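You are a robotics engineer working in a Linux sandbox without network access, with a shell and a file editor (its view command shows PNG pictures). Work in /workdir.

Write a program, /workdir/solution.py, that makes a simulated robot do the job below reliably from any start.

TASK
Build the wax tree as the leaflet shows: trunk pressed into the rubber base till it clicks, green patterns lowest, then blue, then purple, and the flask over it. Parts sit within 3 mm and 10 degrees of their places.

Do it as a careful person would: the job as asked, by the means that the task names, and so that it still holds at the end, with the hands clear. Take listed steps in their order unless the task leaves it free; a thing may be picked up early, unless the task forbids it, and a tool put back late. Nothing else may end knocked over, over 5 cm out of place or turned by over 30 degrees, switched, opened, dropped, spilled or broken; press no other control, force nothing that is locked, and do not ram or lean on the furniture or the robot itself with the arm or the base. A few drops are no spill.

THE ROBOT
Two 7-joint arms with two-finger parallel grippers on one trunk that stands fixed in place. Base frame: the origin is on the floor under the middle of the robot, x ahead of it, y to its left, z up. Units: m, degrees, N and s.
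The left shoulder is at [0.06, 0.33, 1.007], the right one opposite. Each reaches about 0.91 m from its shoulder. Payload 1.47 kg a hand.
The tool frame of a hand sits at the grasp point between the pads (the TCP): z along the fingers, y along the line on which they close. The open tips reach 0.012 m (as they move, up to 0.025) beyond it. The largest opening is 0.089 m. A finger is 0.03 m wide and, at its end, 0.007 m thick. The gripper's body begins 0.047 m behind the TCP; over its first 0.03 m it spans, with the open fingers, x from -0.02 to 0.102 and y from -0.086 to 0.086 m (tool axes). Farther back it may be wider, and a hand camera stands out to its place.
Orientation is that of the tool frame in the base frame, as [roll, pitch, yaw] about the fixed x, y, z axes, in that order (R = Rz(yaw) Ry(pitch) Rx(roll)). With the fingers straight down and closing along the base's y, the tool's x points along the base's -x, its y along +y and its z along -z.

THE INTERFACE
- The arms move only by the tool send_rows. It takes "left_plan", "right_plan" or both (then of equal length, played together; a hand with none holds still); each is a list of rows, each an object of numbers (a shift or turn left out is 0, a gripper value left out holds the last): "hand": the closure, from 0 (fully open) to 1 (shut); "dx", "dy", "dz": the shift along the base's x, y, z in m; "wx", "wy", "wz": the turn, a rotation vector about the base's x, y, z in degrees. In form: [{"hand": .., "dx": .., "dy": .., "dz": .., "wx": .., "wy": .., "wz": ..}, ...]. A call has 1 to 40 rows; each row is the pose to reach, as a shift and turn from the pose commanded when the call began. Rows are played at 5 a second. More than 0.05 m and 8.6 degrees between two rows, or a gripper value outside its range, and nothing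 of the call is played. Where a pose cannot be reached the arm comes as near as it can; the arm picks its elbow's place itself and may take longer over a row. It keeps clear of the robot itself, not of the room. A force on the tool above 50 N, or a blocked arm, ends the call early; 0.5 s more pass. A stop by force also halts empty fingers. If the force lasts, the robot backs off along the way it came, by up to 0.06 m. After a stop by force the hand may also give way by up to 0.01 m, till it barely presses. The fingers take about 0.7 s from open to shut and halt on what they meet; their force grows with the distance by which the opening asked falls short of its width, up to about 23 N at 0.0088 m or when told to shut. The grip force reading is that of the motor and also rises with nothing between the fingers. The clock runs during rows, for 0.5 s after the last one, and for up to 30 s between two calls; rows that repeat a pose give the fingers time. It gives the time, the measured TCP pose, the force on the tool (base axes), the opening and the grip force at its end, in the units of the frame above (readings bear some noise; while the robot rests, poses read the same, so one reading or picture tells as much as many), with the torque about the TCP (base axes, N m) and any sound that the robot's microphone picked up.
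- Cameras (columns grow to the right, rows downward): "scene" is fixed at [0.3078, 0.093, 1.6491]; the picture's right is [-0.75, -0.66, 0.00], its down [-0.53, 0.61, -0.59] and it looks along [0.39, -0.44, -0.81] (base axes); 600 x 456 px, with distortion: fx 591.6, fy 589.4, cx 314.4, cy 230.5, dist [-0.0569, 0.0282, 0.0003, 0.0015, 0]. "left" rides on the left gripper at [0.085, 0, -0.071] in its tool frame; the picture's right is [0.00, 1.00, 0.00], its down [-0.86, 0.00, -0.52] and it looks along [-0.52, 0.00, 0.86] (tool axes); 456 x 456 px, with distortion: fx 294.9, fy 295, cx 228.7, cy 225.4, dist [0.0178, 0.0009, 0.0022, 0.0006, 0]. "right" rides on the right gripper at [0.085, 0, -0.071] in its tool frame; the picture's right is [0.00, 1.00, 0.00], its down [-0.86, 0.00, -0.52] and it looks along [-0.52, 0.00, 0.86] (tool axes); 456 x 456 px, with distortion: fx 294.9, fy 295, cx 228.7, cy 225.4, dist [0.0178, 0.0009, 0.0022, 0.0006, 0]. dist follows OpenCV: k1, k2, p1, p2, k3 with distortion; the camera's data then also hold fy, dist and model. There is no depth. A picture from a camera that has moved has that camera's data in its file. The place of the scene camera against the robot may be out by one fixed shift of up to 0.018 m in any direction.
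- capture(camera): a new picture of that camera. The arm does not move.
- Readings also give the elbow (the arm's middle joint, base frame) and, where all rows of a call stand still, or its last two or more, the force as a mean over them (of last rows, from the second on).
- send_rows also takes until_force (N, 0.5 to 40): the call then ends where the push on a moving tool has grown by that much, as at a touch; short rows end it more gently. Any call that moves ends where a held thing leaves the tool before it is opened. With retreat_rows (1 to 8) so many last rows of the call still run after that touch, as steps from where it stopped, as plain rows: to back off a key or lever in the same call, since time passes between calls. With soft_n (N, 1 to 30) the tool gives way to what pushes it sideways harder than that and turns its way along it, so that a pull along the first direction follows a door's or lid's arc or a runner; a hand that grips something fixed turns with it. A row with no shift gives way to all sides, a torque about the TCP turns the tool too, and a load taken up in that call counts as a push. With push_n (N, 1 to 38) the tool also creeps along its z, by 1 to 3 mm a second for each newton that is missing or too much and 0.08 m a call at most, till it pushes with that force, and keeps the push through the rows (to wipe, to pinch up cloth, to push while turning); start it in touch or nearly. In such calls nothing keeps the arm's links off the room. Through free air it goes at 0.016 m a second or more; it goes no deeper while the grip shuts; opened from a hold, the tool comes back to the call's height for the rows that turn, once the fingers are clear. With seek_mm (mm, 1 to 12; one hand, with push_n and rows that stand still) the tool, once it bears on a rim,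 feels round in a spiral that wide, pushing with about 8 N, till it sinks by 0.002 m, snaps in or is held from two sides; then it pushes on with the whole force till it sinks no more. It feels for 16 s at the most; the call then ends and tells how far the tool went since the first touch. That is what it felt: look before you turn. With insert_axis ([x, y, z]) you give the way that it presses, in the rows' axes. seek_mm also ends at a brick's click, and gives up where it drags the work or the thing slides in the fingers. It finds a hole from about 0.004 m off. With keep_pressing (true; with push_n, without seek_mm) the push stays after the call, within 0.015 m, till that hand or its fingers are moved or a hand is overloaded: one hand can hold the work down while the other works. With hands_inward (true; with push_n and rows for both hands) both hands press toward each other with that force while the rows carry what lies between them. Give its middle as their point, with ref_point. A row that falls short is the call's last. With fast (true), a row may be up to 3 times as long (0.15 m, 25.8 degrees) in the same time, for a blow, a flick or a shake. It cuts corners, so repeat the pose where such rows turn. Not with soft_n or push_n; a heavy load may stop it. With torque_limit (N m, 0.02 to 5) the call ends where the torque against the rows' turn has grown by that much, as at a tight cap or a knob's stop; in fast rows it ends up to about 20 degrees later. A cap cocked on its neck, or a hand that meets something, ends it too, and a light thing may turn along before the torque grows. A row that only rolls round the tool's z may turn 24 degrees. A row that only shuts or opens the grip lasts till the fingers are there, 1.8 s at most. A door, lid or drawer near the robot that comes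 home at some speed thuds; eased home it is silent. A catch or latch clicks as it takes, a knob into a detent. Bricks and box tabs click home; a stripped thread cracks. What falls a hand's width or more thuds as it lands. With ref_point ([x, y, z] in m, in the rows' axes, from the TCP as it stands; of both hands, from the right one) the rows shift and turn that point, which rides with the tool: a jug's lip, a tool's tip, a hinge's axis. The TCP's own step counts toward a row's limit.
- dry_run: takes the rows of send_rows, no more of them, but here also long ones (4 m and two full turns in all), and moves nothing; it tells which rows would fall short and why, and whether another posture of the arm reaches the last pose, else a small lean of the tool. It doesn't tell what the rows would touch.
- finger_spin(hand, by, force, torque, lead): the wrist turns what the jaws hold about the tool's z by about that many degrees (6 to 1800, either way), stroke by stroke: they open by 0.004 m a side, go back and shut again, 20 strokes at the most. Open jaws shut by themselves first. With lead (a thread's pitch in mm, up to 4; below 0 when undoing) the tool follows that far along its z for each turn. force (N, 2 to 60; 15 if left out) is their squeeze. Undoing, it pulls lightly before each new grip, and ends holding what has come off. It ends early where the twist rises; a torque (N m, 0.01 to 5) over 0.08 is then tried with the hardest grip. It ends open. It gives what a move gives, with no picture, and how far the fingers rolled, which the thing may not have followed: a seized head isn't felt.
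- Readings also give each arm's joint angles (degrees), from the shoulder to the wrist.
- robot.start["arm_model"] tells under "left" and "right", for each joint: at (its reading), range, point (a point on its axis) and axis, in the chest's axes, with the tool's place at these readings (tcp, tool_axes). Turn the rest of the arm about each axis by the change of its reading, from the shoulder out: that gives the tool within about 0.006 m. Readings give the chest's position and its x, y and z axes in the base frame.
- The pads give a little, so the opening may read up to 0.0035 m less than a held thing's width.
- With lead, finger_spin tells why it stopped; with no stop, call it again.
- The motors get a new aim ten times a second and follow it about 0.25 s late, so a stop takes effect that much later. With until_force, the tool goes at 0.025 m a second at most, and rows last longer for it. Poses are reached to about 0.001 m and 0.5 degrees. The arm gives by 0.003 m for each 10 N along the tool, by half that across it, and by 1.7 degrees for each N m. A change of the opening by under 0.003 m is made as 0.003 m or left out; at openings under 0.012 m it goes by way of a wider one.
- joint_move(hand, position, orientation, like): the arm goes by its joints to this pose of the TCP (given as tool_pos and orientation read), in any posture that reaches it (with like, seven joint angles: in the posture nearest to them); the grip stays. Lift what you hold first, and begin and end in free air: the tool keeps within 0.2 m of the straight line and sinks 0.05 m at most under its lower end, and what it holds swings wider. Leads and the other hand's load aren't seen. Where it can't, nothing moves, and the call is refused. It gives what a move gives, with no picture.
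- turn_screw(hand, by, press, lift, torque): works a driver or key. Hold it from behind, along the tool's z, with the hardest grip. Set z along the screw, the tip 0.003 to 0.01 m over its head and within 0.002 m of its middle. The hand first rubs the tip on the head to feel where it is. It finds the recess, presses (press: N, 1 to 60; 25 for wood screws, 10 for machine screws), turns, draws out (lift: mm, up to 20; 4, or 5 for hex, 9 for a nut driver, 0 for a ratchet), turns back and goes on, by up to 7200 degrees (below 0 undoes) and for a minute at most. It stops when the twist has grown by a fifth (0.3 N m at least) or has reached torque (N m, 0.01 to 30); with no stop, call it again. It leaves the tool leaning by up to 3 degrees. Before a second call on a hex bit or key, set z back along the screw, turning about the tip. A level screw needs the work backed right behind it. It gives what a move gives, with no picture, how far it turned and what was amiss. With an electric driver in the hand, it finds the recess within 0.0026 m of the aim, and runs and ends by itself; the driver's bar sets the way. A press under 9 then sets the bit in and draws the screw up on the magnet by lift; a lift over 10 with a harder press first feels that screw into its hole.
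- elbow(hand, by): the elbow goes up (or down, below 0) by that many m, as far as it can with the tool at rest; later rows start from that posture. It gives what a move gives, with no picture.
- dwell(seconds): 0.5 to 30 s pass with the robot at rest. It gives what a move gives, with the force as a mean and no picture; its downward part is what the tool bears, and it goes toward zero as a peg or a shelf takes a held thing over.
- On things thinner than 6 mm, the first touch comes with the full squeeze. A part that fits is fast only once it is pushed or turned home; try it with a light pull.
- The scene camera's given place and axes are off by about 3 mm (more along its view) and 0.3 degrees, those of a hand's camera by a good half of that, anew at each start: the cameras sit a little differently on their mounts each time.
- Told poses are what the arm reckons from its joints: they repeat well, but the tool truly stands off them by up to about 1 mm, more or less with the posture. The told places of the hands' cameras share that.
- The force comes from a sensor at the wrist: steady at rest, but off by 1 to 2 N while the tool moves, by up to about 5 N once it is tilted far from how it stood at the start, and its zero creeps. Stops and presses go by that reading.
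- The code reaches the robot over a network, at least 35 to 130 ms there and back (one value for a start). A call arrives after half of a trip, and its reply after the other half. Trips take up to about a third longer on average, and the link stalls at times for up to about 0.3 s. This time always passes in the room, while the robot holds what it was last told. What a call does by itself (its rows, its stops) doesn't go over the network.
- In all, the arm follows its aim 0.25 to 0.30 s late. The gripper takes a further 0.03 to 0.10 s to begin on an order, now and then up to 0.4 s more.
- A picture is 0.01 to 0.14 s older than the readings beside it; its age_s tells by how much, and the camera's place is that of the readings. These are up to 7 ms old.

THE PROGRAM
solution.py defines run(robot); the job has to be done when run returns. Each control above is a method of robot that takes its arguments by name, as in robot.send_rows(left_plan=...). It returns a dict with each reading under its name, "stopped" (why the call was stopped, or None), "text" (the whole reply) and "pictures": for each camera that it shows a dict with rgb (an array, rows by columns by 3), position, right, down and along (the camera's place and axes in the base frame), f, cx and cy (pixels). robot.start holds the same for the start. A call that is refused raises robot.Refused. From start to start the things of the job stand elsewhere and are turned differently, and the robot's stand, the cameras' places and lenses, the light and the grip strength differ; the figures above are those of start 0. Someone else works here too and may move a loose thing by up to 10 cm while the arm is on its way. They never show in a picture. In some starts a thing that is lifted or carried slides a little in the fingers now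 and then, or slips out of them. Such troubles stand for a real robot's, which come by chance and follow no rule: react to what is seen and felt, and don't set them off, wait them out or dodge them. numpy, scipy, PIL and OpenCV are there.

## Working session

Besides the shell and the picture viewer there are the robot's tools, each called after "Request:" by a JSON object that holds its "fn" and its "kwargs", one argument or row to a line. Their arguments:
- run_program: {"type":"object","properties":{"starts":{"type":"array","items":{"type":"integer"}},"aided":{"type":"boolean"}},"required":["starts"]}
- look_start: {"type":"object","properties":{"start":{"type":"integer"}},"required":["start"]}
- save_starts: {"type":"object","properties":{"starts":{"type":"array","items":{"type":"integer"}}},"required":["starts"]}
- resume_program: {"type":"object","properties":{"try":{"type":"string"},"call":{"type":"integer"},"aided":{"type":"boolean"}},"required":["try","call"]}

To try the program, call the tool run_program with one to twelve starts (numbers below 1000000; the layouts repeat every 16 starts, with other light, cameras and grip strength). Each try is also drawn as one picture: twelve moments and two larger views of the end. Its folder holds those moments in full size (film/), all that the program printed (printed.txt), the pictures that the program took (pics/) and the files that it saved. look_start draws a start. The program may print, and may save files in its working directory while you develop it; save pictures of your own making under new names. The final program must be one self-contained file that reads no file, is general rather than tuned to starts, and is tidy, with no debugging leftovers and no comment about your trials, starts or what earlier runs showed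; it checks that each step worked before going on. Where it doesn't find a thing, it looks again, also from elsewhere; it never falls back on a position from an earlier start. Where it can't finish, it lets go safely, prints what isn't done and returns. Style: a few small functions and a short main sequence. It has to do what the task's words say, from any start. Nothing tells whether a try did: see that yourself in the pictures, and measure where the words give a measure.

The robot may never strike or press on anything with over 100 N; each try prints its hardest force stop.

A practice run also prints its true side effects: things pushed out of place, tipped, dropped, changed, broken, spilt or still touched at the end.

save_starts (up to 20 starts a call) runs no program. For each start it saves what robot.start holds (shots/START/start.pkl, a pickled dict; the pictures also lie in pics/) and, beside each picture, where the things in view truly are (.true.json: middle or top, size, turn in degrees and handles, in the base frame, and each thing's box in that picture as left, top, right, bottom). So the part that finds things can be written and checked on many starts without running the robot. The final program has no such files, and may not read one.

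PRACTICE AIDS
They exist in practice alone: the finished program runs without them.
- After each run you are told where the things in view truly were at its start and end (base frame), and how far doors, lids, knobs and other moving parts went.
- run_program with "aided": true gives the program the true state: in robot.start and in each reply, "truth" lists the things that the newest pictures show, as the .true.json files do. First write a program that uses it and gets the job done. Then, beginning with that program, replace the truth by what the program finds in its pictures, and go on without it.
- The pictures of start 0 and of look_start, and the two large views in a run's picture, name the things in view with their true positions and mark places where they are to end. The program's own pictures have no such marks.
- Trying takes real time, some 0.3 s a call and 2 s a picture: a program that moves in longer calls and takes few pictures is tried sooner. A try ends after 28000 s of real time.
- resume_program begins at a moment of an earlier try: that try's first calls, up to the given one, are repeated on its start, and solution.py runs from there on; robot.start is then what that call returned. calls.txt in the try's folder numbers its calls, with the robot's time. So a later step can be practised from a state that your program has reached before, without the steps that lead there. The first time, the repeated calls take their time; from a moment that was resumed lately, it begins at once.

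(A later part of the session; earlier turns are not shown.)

View /workdir/v/m.png

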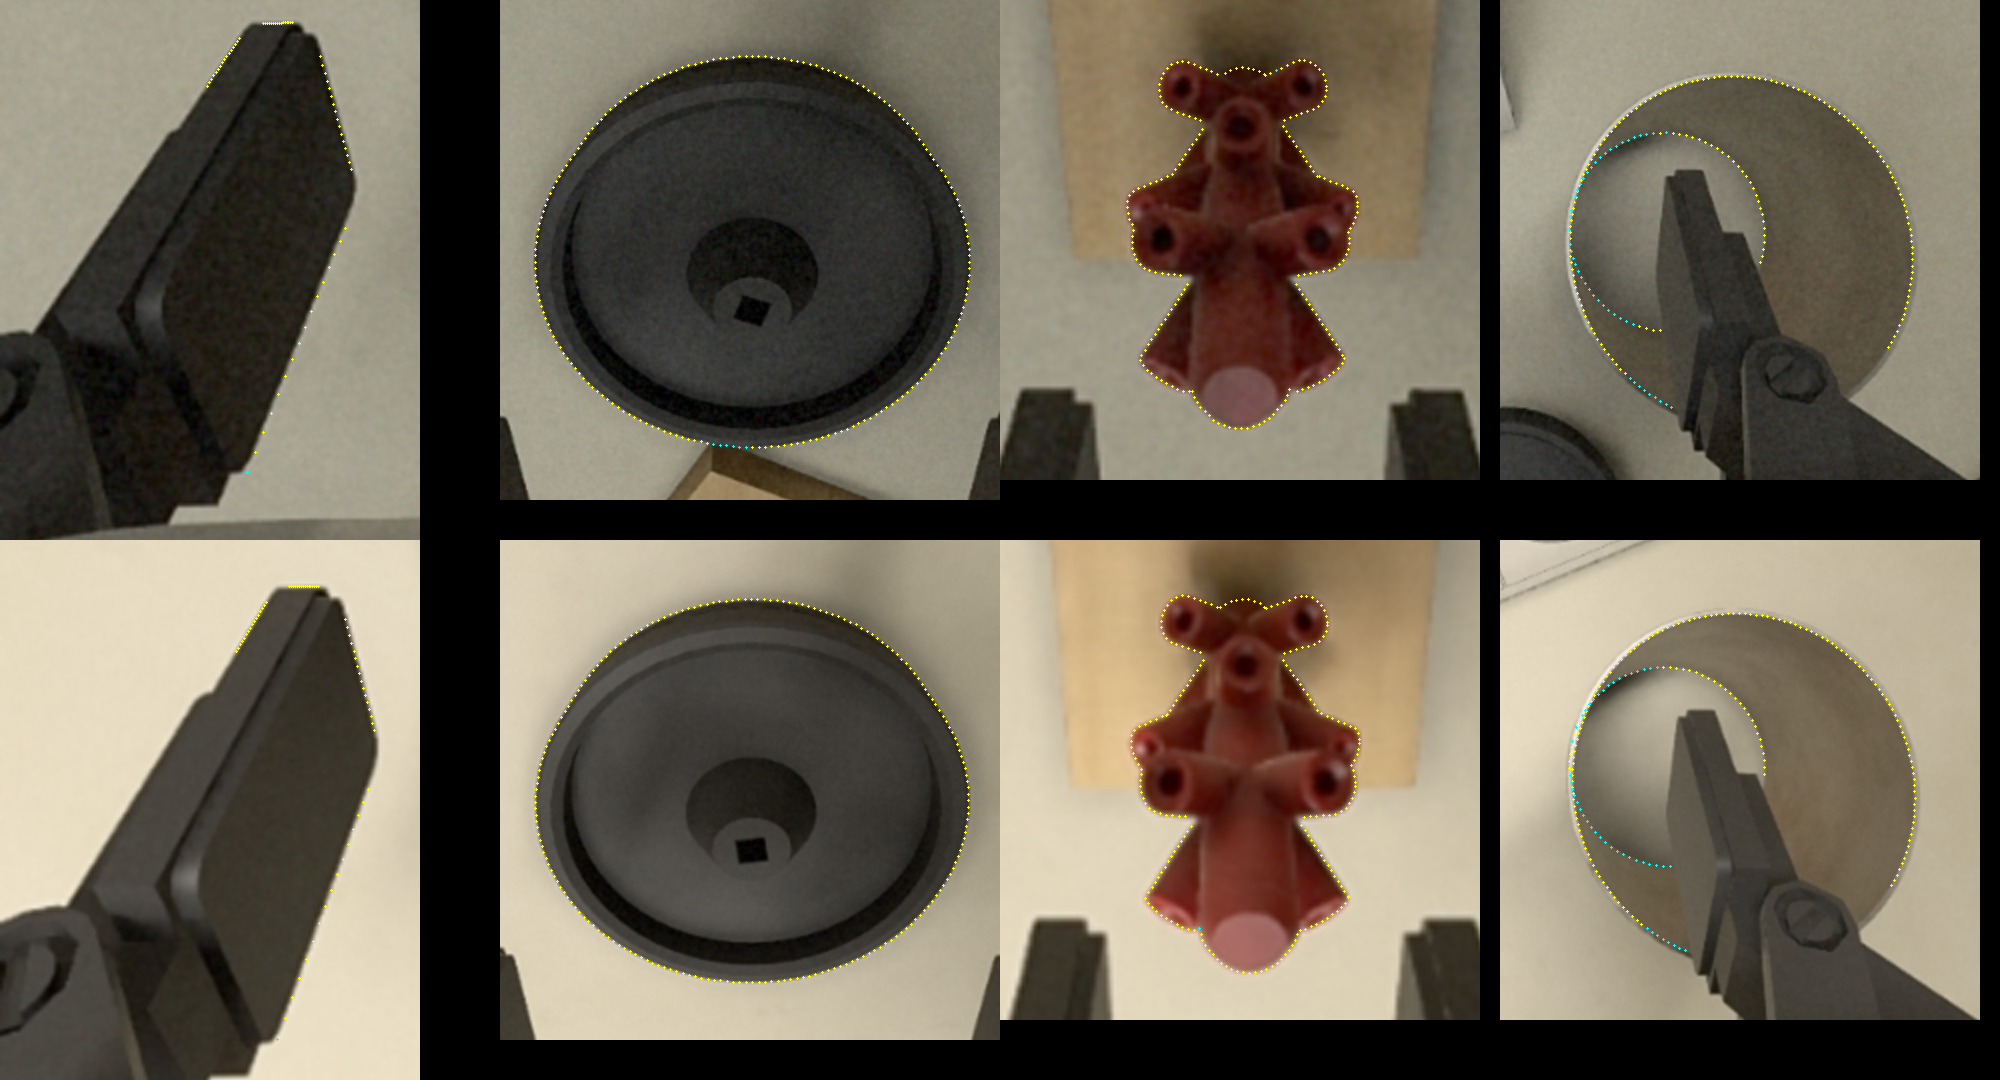

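```bash
cd /workdir; ls; ls dev; cat dev/p1.py
```

```text
dev
lay.py
pics
runs
shots
solution.py
start0
v
c1.py
cam.py
dv.py
fit_trunk.py
kin.py
layouts.json
lib0.py
mont.py
p1.py
t1.py
t2.py
t3.py
t4.py
t5.py
t6.py
t7.py
"""Builds the wax tree with the right hand, guided by that hand's camera.

Poses are 4x4 matrices, lengths are in metres and angles in degrees. A part's own frame has its
origin at its lowest point and z along its axis. Poses are measured by fitting outlines to pictures.
"""
from collections import namedtuple
from itertools import product

import cv2
import numpy as np
from numpy.linalg import inv, norm
from scipy.spatial.transform import Rotation

MM = 0.001
UP = np.array([0.0, 0.0, 1.0])


# ---------------------------------------------------------------- poses

def shift(x=0.0, y=0.0, z=0.0):
    pose = np.eye(4)
    pose[:3, 3] = x, y, z
    return pose


def turn(x=0.0, y=0.0, z=0.0):
    pose = np.eye(4)
    pose[:3, :3] = Rotation.from_rotvec([x, y, z], degrees=True).as_matrix()
    return pose


def place(pose):
    return pose[:3, 3]


def turn_of(pose):
    return Rotation.from_matrix(pose[:3, :3]).as_rotvec(degrees=True)


def apply(pose, points):
    return np.asarray(points) @ pose[:3, :3].T + pose[:3, 3]


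def bearing(vector):
    return np.degrees(np.arctan2(vector[1], vector[0]))


def wrap(angle, period=360, near=0):
    return (angle - near + period / 2) % period - period / 2 + near


def tilt(pose):
    return np.degrees(np.arccos(np.clip(pose[2, 2], -1, 1)))


def upright(pose):
    return shift(*place(pose)) @ turn(z=bearing(pose[:, 0]))


def tool_at(point, yaw, lean=0):
    """Fingers down with the camera on the side `yaw`, then leaned so that they point that way."""
    return shift(*point) @ turn(z=yaw) @ turn(y=-lean) @ turn(x=180)


# ---------------------------------------------------------------- the parts

# A model is a list of shapes: convex solids seen by their outline, and lines with their dark side to the left.
Shape = namedtuple("Shape", "tone solids lines", defaults=((), ()))


def lathe(*profile, sides=24):
    """The corners of a solid of revolution, from (radius, height) pairs in mm."""
    a = np.arange(sides) * 2 * np.pi / sides
    return np.vstack([np.c_[r * np.cos(a), r * np.sin(a), np.full(sides, z)] for r, z in profile]) * MM


def box(*spans):
    return np.array(list(product(*spans))) * MM


def socket(tier, k):
    """The pose, in the trunk's frame, of the pattern that sits in socket k of a tier."""
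    return turn(z=90 * k + 45 * (tier != 1)) @ shift(z=0.019 + 0.027 * tier) @ turn(y=45) @ shift(z=0.011)


def finger_lines():
    """The straight edges of the fully open fingers, in the tool frame."""
    ends = np.array([[(-15, 44.5, -24), (-15, 44.5, 6)], [(-10, 44.5, 11.5), (10, 44.5, 11.5)],
                     [(15, 47, 12), (15, 50.5, 12)], [(16, 51.5, 8), (16, 51.5, 0)]]) * MM
    mirrored = ends[:, ::-1] * [1, -1, 1]
    return [np.linspace(b, a, 16) for a, b in np.vstack([ends, mirrored])]


def finger_solids(opening):
    y = opening / 2 / MM
    z = 25 - 13 * (y / 44.5) ** 2
    pad = box((-16, 16), (y, y + 8), (z - 45, z))
    link = np.vstack([box((-12, 12), (y, y + 23), (z - 35,)), box((-16, 16), (y / 2, y + 60), (-60,))])
    return [solid * [1, side, 1] for solid in (pad, box((-11, 11), (y, y + 13), (z - 45, z - 5)), link)
            for side in (1, -1)]


TIERS = ("green", "blue", "purple")
RING_HEIGHT, STEM_DEPTH, BOARD_FLOOR = 0.0235, 0.010, 0.006
TRUNK_HEIGHT, PEG_DEPTH, PEG_FLOOR = 0.108, 0.013, 0.012
BASE_RADIUS, BASE_RIM, BASE_FLOOR = 0.058, 0.020, 0.006
FLASK_RADIUS, FLASK_HEIGHT = 0.050, 0.130

RING = apply(shift(z=RING_HEIGHT) @ turn(x=90), lathe((10.5, -4), (10.5, 4), sides=40))
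STEM = lathe((0.7, 0), (1.5, 1.2), (1.5, 14), sides=12)
HEADS = {"green": [], "blue": [box((-6, 6), (-5, 5), (33, 37))], "purple": [lathe((2.5, 34), (4.8, 39.5))]}
PATTERN = {colour: [Shape(colour, [RING, STEM] + HEADS[colour])] for colour in TIERS}
PLANTED = {colour: [Shape(colour, [RING] + HEADS[colour])] for colour in TIERS}
TUBES = [apply(socket(tier, k), lathe((4.2, -7), (4.2, 10))) for tier in range(3) for k in range(4)]
TRUNK = [Shape("red", [lathe((6, 13), (6, 105), (4.5, 108))] + TUBES)]
BASE = [Shape("black", [lathe((57.5, 0), (57.5, 19.5), sides=90)])]
FLASK_RIM = [Shape("steel", lines=[lathe((49.5, 130), sides=180)])]
FLASK = FLASK_RIM + [Shape("steel", lines=[lathe((49.5, 0), sides=90)[::-1]])]
FINGERS = [Shape("black", lines=finger_lines())]
HUES = {"red": (4, 19), "green": (142, 48), "blue": (222, 26), "purple": (286, 36)}
CONTRASTS = {"black": 2.0, "steel": 6.0}


# ---------------------------------------------------------------- seeing

def hull(pixels):
    """The corner indices of the outline of a convex solid, and the outward normals of its sides."""
    corners = cv2.convexHull(pixels.astype(np.float32), returnPoints=False)[:, 0]
    sides = pixels[np.roll(corners, -1)] - pixels[corners]
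    return corners, sides[:, ::-1] * [1, -1] / (norm(sides, axis=1, keepdims=True) + 1e-9)


def covered(pixels, solid_pixels):
    corners, normals = hull(solid_pixels)
    return (pixels @ normals.T < (normals * solid_pixels[corners]).sum(1)).all(-1)


def sample(image, pixels):
    return cv2.remap(image, pixels.astype(np.float32), None, cv2.INTER_LINEAR, borderMode=cv2.BORDER_REPLICATE)


def camera_pose(picture):
    pose = shift(*picture["position"])
    pose[:3, :3] = Rotation.from_matrix(np.c_[picture["right"], picture["down"], picture["along"]]).as_matrix()
    return pose


class View:
    """A picture, the pose of its camera, and the pose and opening of the hand that carries it."""

    def __init__(self, picture, camera, tool, opening):
        self.camera, self.tool = camera, tool
        self.focal = np.array([picture["f"], picture.get("fy", picture["f"])])
        self.centre = np.array([picture["cx"], picture["cy"]])
        self.lens = picture.get("dist", np.zeros(5))
        self.rgb = cv2.GaussianBlur(np.asarray(picture["rgb"], np.float32), (0, 0), 0.5)
        self.tones = {}
        self.clear = np.zeros(self.rgb.shape[:2], np.float32)
        self.clear[4:-16, 4:-4] = 1
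        for solid in finger_solids(opening):
            pixels = self.project(apply(tool, solid))
            cv2.fillConvexPoly(self.clear, pixels[hull(pixels)[0]].round().astype(np.int32), 0)

    def project(self, points):
        q = (points - place(self.camera)) @ self.camera[:3, :3]
        depth = np.maximum(q[..., 2], 0.01)
        x, y = np.clip(q[..., 0] / depth, -3, 3), np.clip(q[..., 1] / depth, -3, 3)
        k1, k2, p1, p2, k3 = self.lens
        r = np.minimum(x * x + y * y, 2)
        scale = 1 + r * (k1 + r * (k2 + r * k3)) + 2 * (p1 * y + p2 * x)
        return np.stack([x * scale + p2 * r, y * scale + p1 * r], -1) * self.focal + self.centre

    def tone(self, name):
        """An image that is about 1 higher on things of this tone than beside them."""
        if name not in self.tones:
            if name in HUES:
                hue, saturation, value = cv2.split(cv2.cvtColor(self.rgb, cv2.COLOR_RGB2HSV))
                middle, width = HUES[name]
                fit = np.minimum((width - abs(wrap(hue - middle))) / 5, (saturation * value - 5) / 8)
                self.tones[name] = np.clip(np.minimum(fit, (saturation - 0.15) / 0.12), 0, 1)
            else:
                self.tones[name] = -CONTRASTS[name] * np.log(self.rgb.mean(2) + 12)
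        return self.tones[name]

    def outline(self, shape, pose):
        """Points on the visible outline of a shape, in its own frame, and their outward normals in the picture."""
        points, normals = [], []
        solids = [self.project(apply(pose, solid)) for solid in shape.solids]
        for solid, pixels in zip(shape.solids, solids):
            corners, sides = hull(pixels)
            loop = np.append(corners, corners[0])
            way = np.r_[0, np.cumsum(norm(np.diff(pixels[loop], axis=0), axis=1))]
            stations = np.arange(0, way[-1], max(1.5, way[-1] / 200))
            points.append(np.stack([np.interp(stations, way, axis) for axis in solid[loop].T], 1))
            normals.append(sides[np.searchsorted(way, stations, "right") - 1])
        for line in shape.lines:
            along = np.gradient(self.project(apply(pose, line)), axis=0)
            points.append(line)
            normals.append(along[:, ::-1] * [-1, 1] / (norm(along, axis=1, keepdims=True) + 1e-9))
        points, normals = np.vstack(points), np.vstack(normals)
        if not len(points):
            return points, normals
        probes = self.project(apply(pose, points))[:, None] + normals[:, None] * np.array([[0.2], [3.0]])
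        free = (sample(self.clear, probes)[:, 0] > 0.5) | (shape is FINGERS[0])
        for pixels in solids:
            free &= ~covered(probes, pixels).any(1)
        return points[free], normals[free]

    def edges(self, shape, pose, reach):
        """Outline points, their normals, the edges found within `reach` pixels of them, and how sure those are."""
        points, normals = self.outline(shape, pose)
        pixels = self.project(apply(pose, points))
        if not len(points):
            return points, normals, pixels, np.zeros(0)
        steps = np.arange(-reach - 2, reach + 2.1, 0.5)
        lines = pixels[:, None] + normals[:, None] * steps[:, None]
        tone, rgb = sample(self.tone(shape.tone), lines), sample(self.rgb, lines)
        drop = np.clip(tone[:, :-8] - tone[:, 8:], 0, 1)
        slope = norm(rgb[:, 2:-6] - rgb[:, 6:-2], axis=2)
        best = np.argmax(drop * np.sqrt(slope) / (1 + 0.5 * (steps[4:-4] / reach) ** 2), axis=1)
        pixels = pixels + normals * steps[best + 4, None]
        across = sample(self.rgb, pixels[:, None] + normals[:, None] * np.arange(-1.75, 2, 0.5)[:, None])
        contrast = across[:, 0] - across[:, -1]
        inside = ((across - across[:, -1:]) * contrast[:, None]).sum(2) / ((contrast ** 2).sum(1)[:, None] + 1)
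        pixels = pixels + normals * (np.clip(inside, 0, 1).sum(1) / 2 - 2)[:, None]
        return points, normals, pixels, np.clip(2 * drop[np.arange(len(best)), best] - 0.5, 0, 1)


def fit(views, model, guess, slack, reaches=(10, 6, 3, 2), pivot=0.0):
    """Fits a model's pose to pictures; gives the pose and the share of the outline that lies on edges.

    slack is how far the guess may be off, along and about its own axes (mm, degrees), at the height `pivot`.
    """
    def posed(x):
        move = x * slack
        return guess @ shift(*(move[:3] * MM + UP * pivot)) @ turn(*move[3:]) @ shift(z=-pivot)

    def misses(x):
        pose = posed(x)
        return np.concatenate([((view.project(apply(pose, points)) - pixels) * normals).sum(1)
                               for view, points, normals, pixels, _ in found])

    x = np.zeros(6)
    for reach in reaches:
        found = [(view, *view.edges(shape, posed(x), reach)) for view in views for shape in model]
        sure = np.concatenate([edges[-1] for edges in found])
        if sure.sum() < 8:
            return guess, 0.0
        miss, start = misses(x), x
        jacobian = np.stack([(misses(x + step) - miss) * 100 for step in np.eye(6) / 100], 1)
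        for _ in range(4):
            weight = sure / (1 + ((miss + jacobian @ (x - start)) * 3 / reach) ** 2) * (3 / reach) ** 2
            lever = jacobian.T * weight
            x = np.linalg.solve(lever @ jacobian + np.eye(6), lever @ (jacobian @ start - miss))
    return posed(x), float(np.mean(sure * (abs(misses(x)) < 1)))


def best_fit(views, model, guesses, slack, **options):
    return max((fit(views, model, guess, slack, **options) for guess in guesses), key=lambda result: result[1])
```

```bash
cd /workdir; cat dev/dv.py dev/c1.py dev/lib0.py
```

```text
import pickle,json,glob,sys
sys.path.insert(0,'/workdir/dev')
from p1 import *
np.set_printoptions(precision=2,suppress=True,linewidth=170)
def tool_of(r,side='right'):
    T=shift(*r[side+'_tool_pos']); T[:3,:3]=Rotation.from_euler('xyz',r[side+'_orientation'],degrees=True).as_matrix(); return T
MOUNT=shift(.085,0,-.071); _a=np.radians(31.1); MOUNT[:3,:3]=np.c_[[0,1,0],[-np.cos(_a),0,-np.sin(_a)],[-np.sin(_a),0,np.cos(_a)]]
def mk(p,w=.089,fix=np.eye(4)):
    tool=camera_pose(p)@inv(MOUNT); return View(p,tool@fix@MOUNT,tool,w)
def ld(f,w=.089,fix=np.eye(4)):
    return mk(pickle.load(open('/workdir/runs/'+f+'.pkl','rb'))['pictures']['right'],w,fix)
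def draw(v,items,sc=3,crop=None,size=None):
    a=cv2.resize((255*(np.clip(v.rgb[:,:,::-1],0,255)/255)**.7).astype(np.uint8),None,fx=sc,fy=sc,interpolation=cv2.INTER_CUBIC); al=[]
    for model,pose in items:
        for sh in model:
            P,N,E,s=v.edges(sh,pose,2); px=v.project(apply(pose,P)); al.append(px)
            for p,e,k in zip(px,E,s):
                cv2.circle(a,tuple(((p+.5)*sc-.5).round().astype(int).tolist()),1,(0,255,255) if k>.5 and norm(p-e)<1 else (255,255,0),-1)
    if size:
        al=np.vstack(al); c=np.clip((al.min(0)+al.max(0))/2 if len(al) else np.array([228,228]),size/2,456-size/2).astype(int); crop=(c[0]-size//2,c[1]-size//2,c[0]+size//2,c[1]+size//2)
    if crop: a=a[crop[1]*sc:crop[3]*sc,crop[0]*sc:crop[2]*sc]
    return a
def grid(ims,cols,out='/workdir/v/m.png'):
    H=max(a.shape[0] for a in ims); W=max(a.shape[1] for a in ims)
    ims=[cv2.copyMakeBorder(a,0,H-a.shape[0],0,W-a.shape[1],0) for a in ims]
    while len(ims)%cols: ims.append(ims[0]*0)
    cv2.imwrite(out,np.vstack([np.hstack(ims[i:i+cols]) for i in range(0,len(ims),cols)]))
def six(T): return np.r_[place(T)*1000,turn_of(T)]
LAY={int(k):v for k,v in json.load(open('/workdir/dev/layouts.json')).items()}
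def tru(s,n): return [shift(*t['centre'][:2],t['foot_top_z'][0])@turn(z=t['yaw']) for t in LAY[s%16] if n in t['name']]
from dv import *
X=[];ims=[];V=[]
for s in range(16):
    r=pickle.load(open(f'../shots/{s}/start.pkl','rb'))
    for side in ['left','right']:
        if s<3: print(six(inv(tool_of(r,side))@camera_pose(r['pictures'][side])@inv(MOUNT)))
        v=mk(r['pictures'][side]); T,q=fit([v],FINGERS,v.tool,[2,2,2,0,0,0]); T=inv(v.tool)@T; X.append(np.r_[six(T)[:3],q]); V.append(v)
X=np.array(X); print(X.T,X.mean(0),X.std(0))
ims=[]
for s in [1,7]:
    v=ld(f'008_start{s}/b0'); T,q=fit([v],FINGERS,v.tool,[2,2,2,0,0,0]); fix=inv(inv(v.tool)@T); print(six(fix),q); ims.append(draw(v,[(FINGERS,T)],3,(0,260,140,440)))
    v=ld(f'008_start{s}/b1',fix=fix); g=tru(s,'base')[0]; T,q=fit([v],BASE,g,[5,5,2,0,0,0]); print('base',six(inv(g)@T),q); ims.append(draw(v,[(BASE,T)],2,size=250))
    v=ld(f'008_start{s}/tr1',.03,fix=fix); g=tru(s,'sprue trunk')[0]; T,q=fit([v],TRUNK,g,[5,5,2,1,1,5]); print('trunk',six(inv(g)@T),q); ims.append(draw(v,[(TRUNK,T)],4,size=120))
    v=ld(f'008_start{s}/f0',.04,fix=fix); g=tru(s,'flask')[0]; T,q=fit([v],FLASK,g,[5,5,2,1,1,0]); print('flask',six(inv(g)@T),q); ims.append(draw(v,[(FLASK,T)],2,size=240))
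grid(ims,4)
import numpy as np, cv2, pickle, json
from scipy.spatial.transform import Rotation as Rot
np.set_printoptions(precision=4, suppress=True, linewidth=160)
def unit(v):
    v=np.asarray(v,float); return v/np.linalg.norm(v)
def Rz(d): return Rot.from_euler('z',d,degrees=True).as_matrix()
def Ry(d): return Rot.from_euler('y',d,degrees=True).as_matrix()
def Rx(d): return Rot.from_euler('x',d,degrees=True).as_matrix()
DOWN=np.diag([1.,-1,-1])
def ori(yaw,lean=0):
    "yaw 0: camera toward robot; lean>0: fingers point away from camera side"
    return Rz(yaw)@Ry(-lean)@DOWN
CAM=np.array([0.085,0,-0.071]); LOOK=unit([-0.516,0,0.857])
class Arm:
    def __init__(s,robot,side):
        s.robot=robot; s.side=side; s.n=0; s.take(robot.start); s.cp,s.cR=s.p.copy(),s.R.copy()
    def take(s,r):
        s.r=r; k=s.side
        s.p=np.array(r[k+'_tool_pos']); s.R=Rot.from_euler('xyz',r[k+'_orientation'],degrees=True).as_matrix()
        s.f=np.array(r[k+'_force']); s.m=np.array(r[k+'_moment']); s.w=r[k+'_gripper_width']; s.q=np.array(r[k+'_joint angles'])
        return r
    def rows(s,rows,**kw):
        r=s.take(s.robot.send_rows(**{s.side+'_plan':rows},**kw))
        return r
    def go(s,p=None,R=None,hand=None,step=0.04,turn=8,hold=1,**kw):
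        p=s.cp if p is None else np.array(p,float); R=s.cR if R is None else R
        d=p-s.cp; w=Rot.from_matrix(R@s.cR.T).as_rotvec(degrees=True)
        n=int(max(1,np.ceil(np.linalg.norm(d)/step),np.ceil(np.linalg.norm(w)/turn))); n=min(n,40-hold)
        rows=[]
        for t in list(np.arange(1,n+1)/n)+[1]*hold:
            row=dict(zip(['dx','dy','dz','wx','wy','wz'],map(float,np.r_[d*t,w*t])))
            if hand is not None: row['hand']=float(hand)
            rows.append(row)
        r=s.rows(rows,**kw)
        s.cp,s.cR=p.copy(),R.copy()
        if r['stopped'] or kw or np.linalg.norm(s.p-p)>0.003:
            print('stopped:',r['stopped'],'short',s.p-p); s.cp,s.cR=s.p.copy(),s.R.copy()
        return r
    def view(s,target,R,dist):
        return s.go(np.array(target)-R@(CAM+LOOK*dist),R)
    def snap(s,name,cam=None):
        r=s.robot.capture(camera=cam or s.side)
        pickle.dump(r,open(name+'.pkl','wb')); return r
def truth(r,name):
    T=r['truth']; T=T['things'] if isinstance(T,dict) else T
    return [t for t in T if name in t['name']]
def jm(A,p,R,like=None):
    kw=dict(like=[float(x) for x in like]) if like is not None else {}
    r=A.take(A.robot.joint_move(hand=A.side,position=[float(x) for x in p],orientation=[float(x) for x in Rot.from_matrix(R).as_euler('xyz',degrees=True)],**kw))
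    A.cp,A.cR=np.array(p,float),R.copy(); print('jm',r['stopped'],A.p-p,A.q,r['clock']); return r
def W(w): return float(np.clip(1-w/0.0895,0,1))
def st(A,tag=''):
    r=A.r; extra={k:v for k,v in r.items() if not k.startswith(('left','right','chest')) and k not in('text','truth','pictures')}
    print(tag,'p',A.p,'f',A.f,'m',A.m,'w',A.w,r[A.side+'_grasp_force'],extra)
def st(A,tag=''):
    r=A.r; extra={k:v for k,v in r.items() if not k.startswith(('left','right','chest','stopped')) and k not in('text','truth','pictures')}
    print(tag,'p',A.p,'f',A.f,'m',A.m,'w',A.w,r[A.side+'_grasp_force'],(r['stopped'] or '')[:70],extra)
def tt(r,*names):
    for n in names: print('   T',[(t['name'][4:10],t['centre'],t['yaw'],t['tilt'],t['foot_top_z']) for t in truth(r,n)])
def push(A,d,step=.001,**kw):
    d=np.array(d,float); n=int(np.ceil(np.linalg.norm(d)/step)); c=A.cp.copy()
    r=A.rows([dict(zip(['dx','dy','dz'],map(float,d*(i+1)/n))) for i in range(n)],**kw)
    A.cp=c+unit(d)*((A.p-c)@unit(d)) if r['stopped'] else c+d
    return r
```

```bash
cd /workdir; cat dev/mont.py; python dev/mont.py v/m.png 3 1 runs/008_start1 sv0 sv1 sv2 tr1 b1 band f0 f2 f3; cat dev/t7.py; cat dev/t6.py
```

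```text
import sys,pickle,cv2,numpy as np
# usage: mont.py out cols scale dir names...
out,cols,sc,d=sys.argv[1],int(sys.argv[2]),float(sys.argv[3]),sys.argv[4]
ims=[]
for n in sys.argv[5:]:
    crop=None
    if ':' in n: n,c=n.split(':'); crop=list(map(int,c.split(',')))
    if n.endswith('.png'): a=cv2.imread(f'{d}/{n}')
    else:
        r=pickle.load(open(f'{d}/{n}.pkl','rb')); a=list(r['pictures'].values())[0]['rgb'][:,:,::-1].copy()
    if crop: a=a[crop[1]:crop[3],crop[0]:crop[2]]
    a=cv2.resize(a,None,fx=sc,fy=sc,interpolation=cv2.INTER_CUBIC)
    a=(255*(a/255.)**0.75).astype(np.uint8)
    cv2.putText(a,n,(5,18),0,0.6,(0,255,255),1); ims.append(a)
H=max(a.shape[0] for a in ims); W=max(a.shape[1] for a in ims)
ims=[cv2.copyMakeBorder(a,0,H-a.shape[0],0,W-a.shape[1],0) for a in ims]
while len(ims)%cols: ims.append(ims[0]*0)
cv2.imwrite(out,np.vstack([np.hstack(ims[i:i+cols]) for i in range(0,len(ims),cols)]))
def run(robot):
    A=Arm(robot,'right'); L=Arm(robot,'left'); Z=np.array([0,0,1.]); S=robot.start
    T=truth(S,'sprue trunk')[0]; B=truth(S,'sprue base')[0]; F=np.array(truth(S,'flask')[0]['centre'])+Z*.065
    tr=np.array(T['centre']); b=np.array(B['centre'])
    L.go([.36,.36,1.1])
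    jm(A,[0.6,-0.4,1.12],ori(0,35),[-4,0,0,100,0,45,-4])
    for i,y in enumerate([-.2,-.4,-.6]):
        A.go([.62,y,1.12],ori(0,35),hold=2); A.snap(f'sv{i}'); print(A.q)
    A.view(tr+Z*.04,ori(-60,0),0.18); A.snap('tr0')
    A.go([tr[0],tr[1],.895],ori(T['yaw'],0),hand=W(.03),hold=3); A.snap('tr1')
    A.go(A.cp+Z*.04); A.go([b[0],b[1],.93],hand=0)
    A.view(b,ori(-70,30),0.19); A.snap('b0')
    A.view(b+Z*.013,ori(-70,-5),0.155); A.snap('b1')
    A.go(A.cp+Z*.08,hand=W(.025))
    for n in ['wax band','wax bezel']:
        P=truth(S,n)[1]; A.go(np.r_[P['centre'][:2],.7695+.05],ori(P['yaw'],0),hold=2); A.snap(n[4:])
    A.go(A.cp+Z*.15)
    yaw=np.degrees(np.arctan2(F[1]+.33,F[0]-.06))-10; R=ori(yaw,40)
    G=F+Rz(yaw)@[0,.049,-.017]-R[:,2]*.014
    jm(A,G+Z*.07,R,[-20,45,0,70,0,25,0]); A.go(hand=W(.04),hold=2); A.snap('f0')
    push(A,-Z*.07,step=.005,until_force=3); st(A,'at'); print(A.q); A.go(hand=1,hold=3); st(A,'grip')
    A.go(G+Z*.02,step=.004,hold=3); st(A,'lift'); tt(A.snap('f1'),'flask')
    A.go(G+Z*.15+[-.03,0,0],step=.02); d=np.r_[b[:2]-F[:2],0]
    A.go(G+Z*.15+d,step=.02,hold=3); st(A,'over'); tt(A.snap('f2'),'flask')
    push(A,-Z*.12,step=.005,until_force=4); st(A,'low'); tt(A.snap('f3'),'flask','base')
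    push(A,-Z*.03,step=.002,until_force=6); st(A,'low'); A.go(hand=W(.025),hold=3); A.go(A.cp+Z*.06,step=.01); tt(A.snap('f4'),'flask','base')
def run(robot):
    A=Arm(robot,'right'); L=Arm(robot,'left'); Z=np.array([0,0,1.]); R=ori(-65,45)
    A.go(hand=W(.014),hold=3); st(A,'open'); tt(A.snap('r0'),'band')
    A.go(A.cp-R[:,2]*.03,step=.005); tt(A.snap('r1'),'band'); A.take(robot.dwell(seconds=20)); tt(A.snap('r2'),'band')
    for n,P in [('s',[0.699,-0.249,0.7695]),('b',[0.738,-0.224,0.7695])]:
        R=ori(-58,0); P=np.array(P)-R[:,0]*.003
        A.go(P+Z*0.12,R,hand=W(.025)); A.go(P+Z*0.06); A.snap(n+'0'); A.go(P+Z*0.021,step=.01); A.snap(n+'1')
        A.go(hand=1,hold=3); st(A,'grip'); A.go(P+Z*0.045,step=.005); st(A,'lift'); tt(A.snap(n+'2'),'signet','bezel')
        A.go(P+Z*.1); A.go([0.53,-0.13,1.0],ori(20,0)); L.snap(n+'L'); A.go([.6,-.3,.88],ori(-65,45)); A.snap(n+'3')
        A.go(P+Z*.1,R); A.go(P+Z*.035); push(A,-Z*.016,until_force=3); st(A,'back'); A.go(hand=W(.025),hold=3); A.go(P+Z*.12)
    b=np.array([.668,-.398,0]); R=ori(-100,0)
    A.go(b+Z*.93,R); A.go(b+Z*.872,step=.01); A.go(hand=1,hold=3); st(A,'grip'); A.go(b+Z*.877,step=.002,hold=3); st(A,'lift'); tt(A.snap('t0'),'sprue','band')
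    A.go(b+Z*.877+[-.07,0,0],ori(-10,0)); A.go(R=ori(80,0));  st(A,'turn'); tt(A.snap('t1'),'sprue','band')
    push(A,-Z*.01,until_force=3); st(A,'down'); A.go(hand=W(.03),hold=3); A.go(A.cp+Z*.06); tt(A.snap('t2'),'sprue','band')
    for i,y in enumerate([-.2,-.4,-.6]):
        A.go([.6,y,1.12],ori(0,20),hand=0,hold=2); A.snap(f'sv{i}'); print(A.q)
    F=np.array([.838,-.587,.87]); yaw=-22; R=ori(yaw,45)
    A.view(F,R,.24); A.snap('f0'); A.view(F,ori(yaw,60),.2); A.snap('f1')
    G=F+Rz(yaw)@[0,.0492,-.018]-R[:,2]*.014
    A.go(G-R[:,2]*.07,R,hand=W(.03)); A.snap('f2'); A.go(G,step=.01); st(A,'at'); A.snap('f3'); print(A.q); A.go(hand=1,hold=3); st(A,'grip'); tt(A.snap('f4'),'flask')
    A.go(G+Z*.02,step=.004,hold=3); st(A,'lift'); tt(A.snap('f5'),'flask')
    A.go(G+Z*.15+[-.06,0,0],step=.02,hold=3); st(A,'lift'); tt(A.snap('f6'),'flask')
    d=np.r_[b[:2]+[-.07,0]-F[:2],0]
    A.go(G+Z*.15+d,step=.02,hold=3); st(A,'over'); tt(A.snap('f7'),'flask'); L.snap('fL')
    push(A,-Z*.12,step=.005,until_force=4); st(A,'low'); tt(A.snap('f8'),'flask','sprue')
    push(A,-Z*.03,step=.002,until_force=4); st(A,'low'); tt(A.snap('f9'),'flask','sprue')
```

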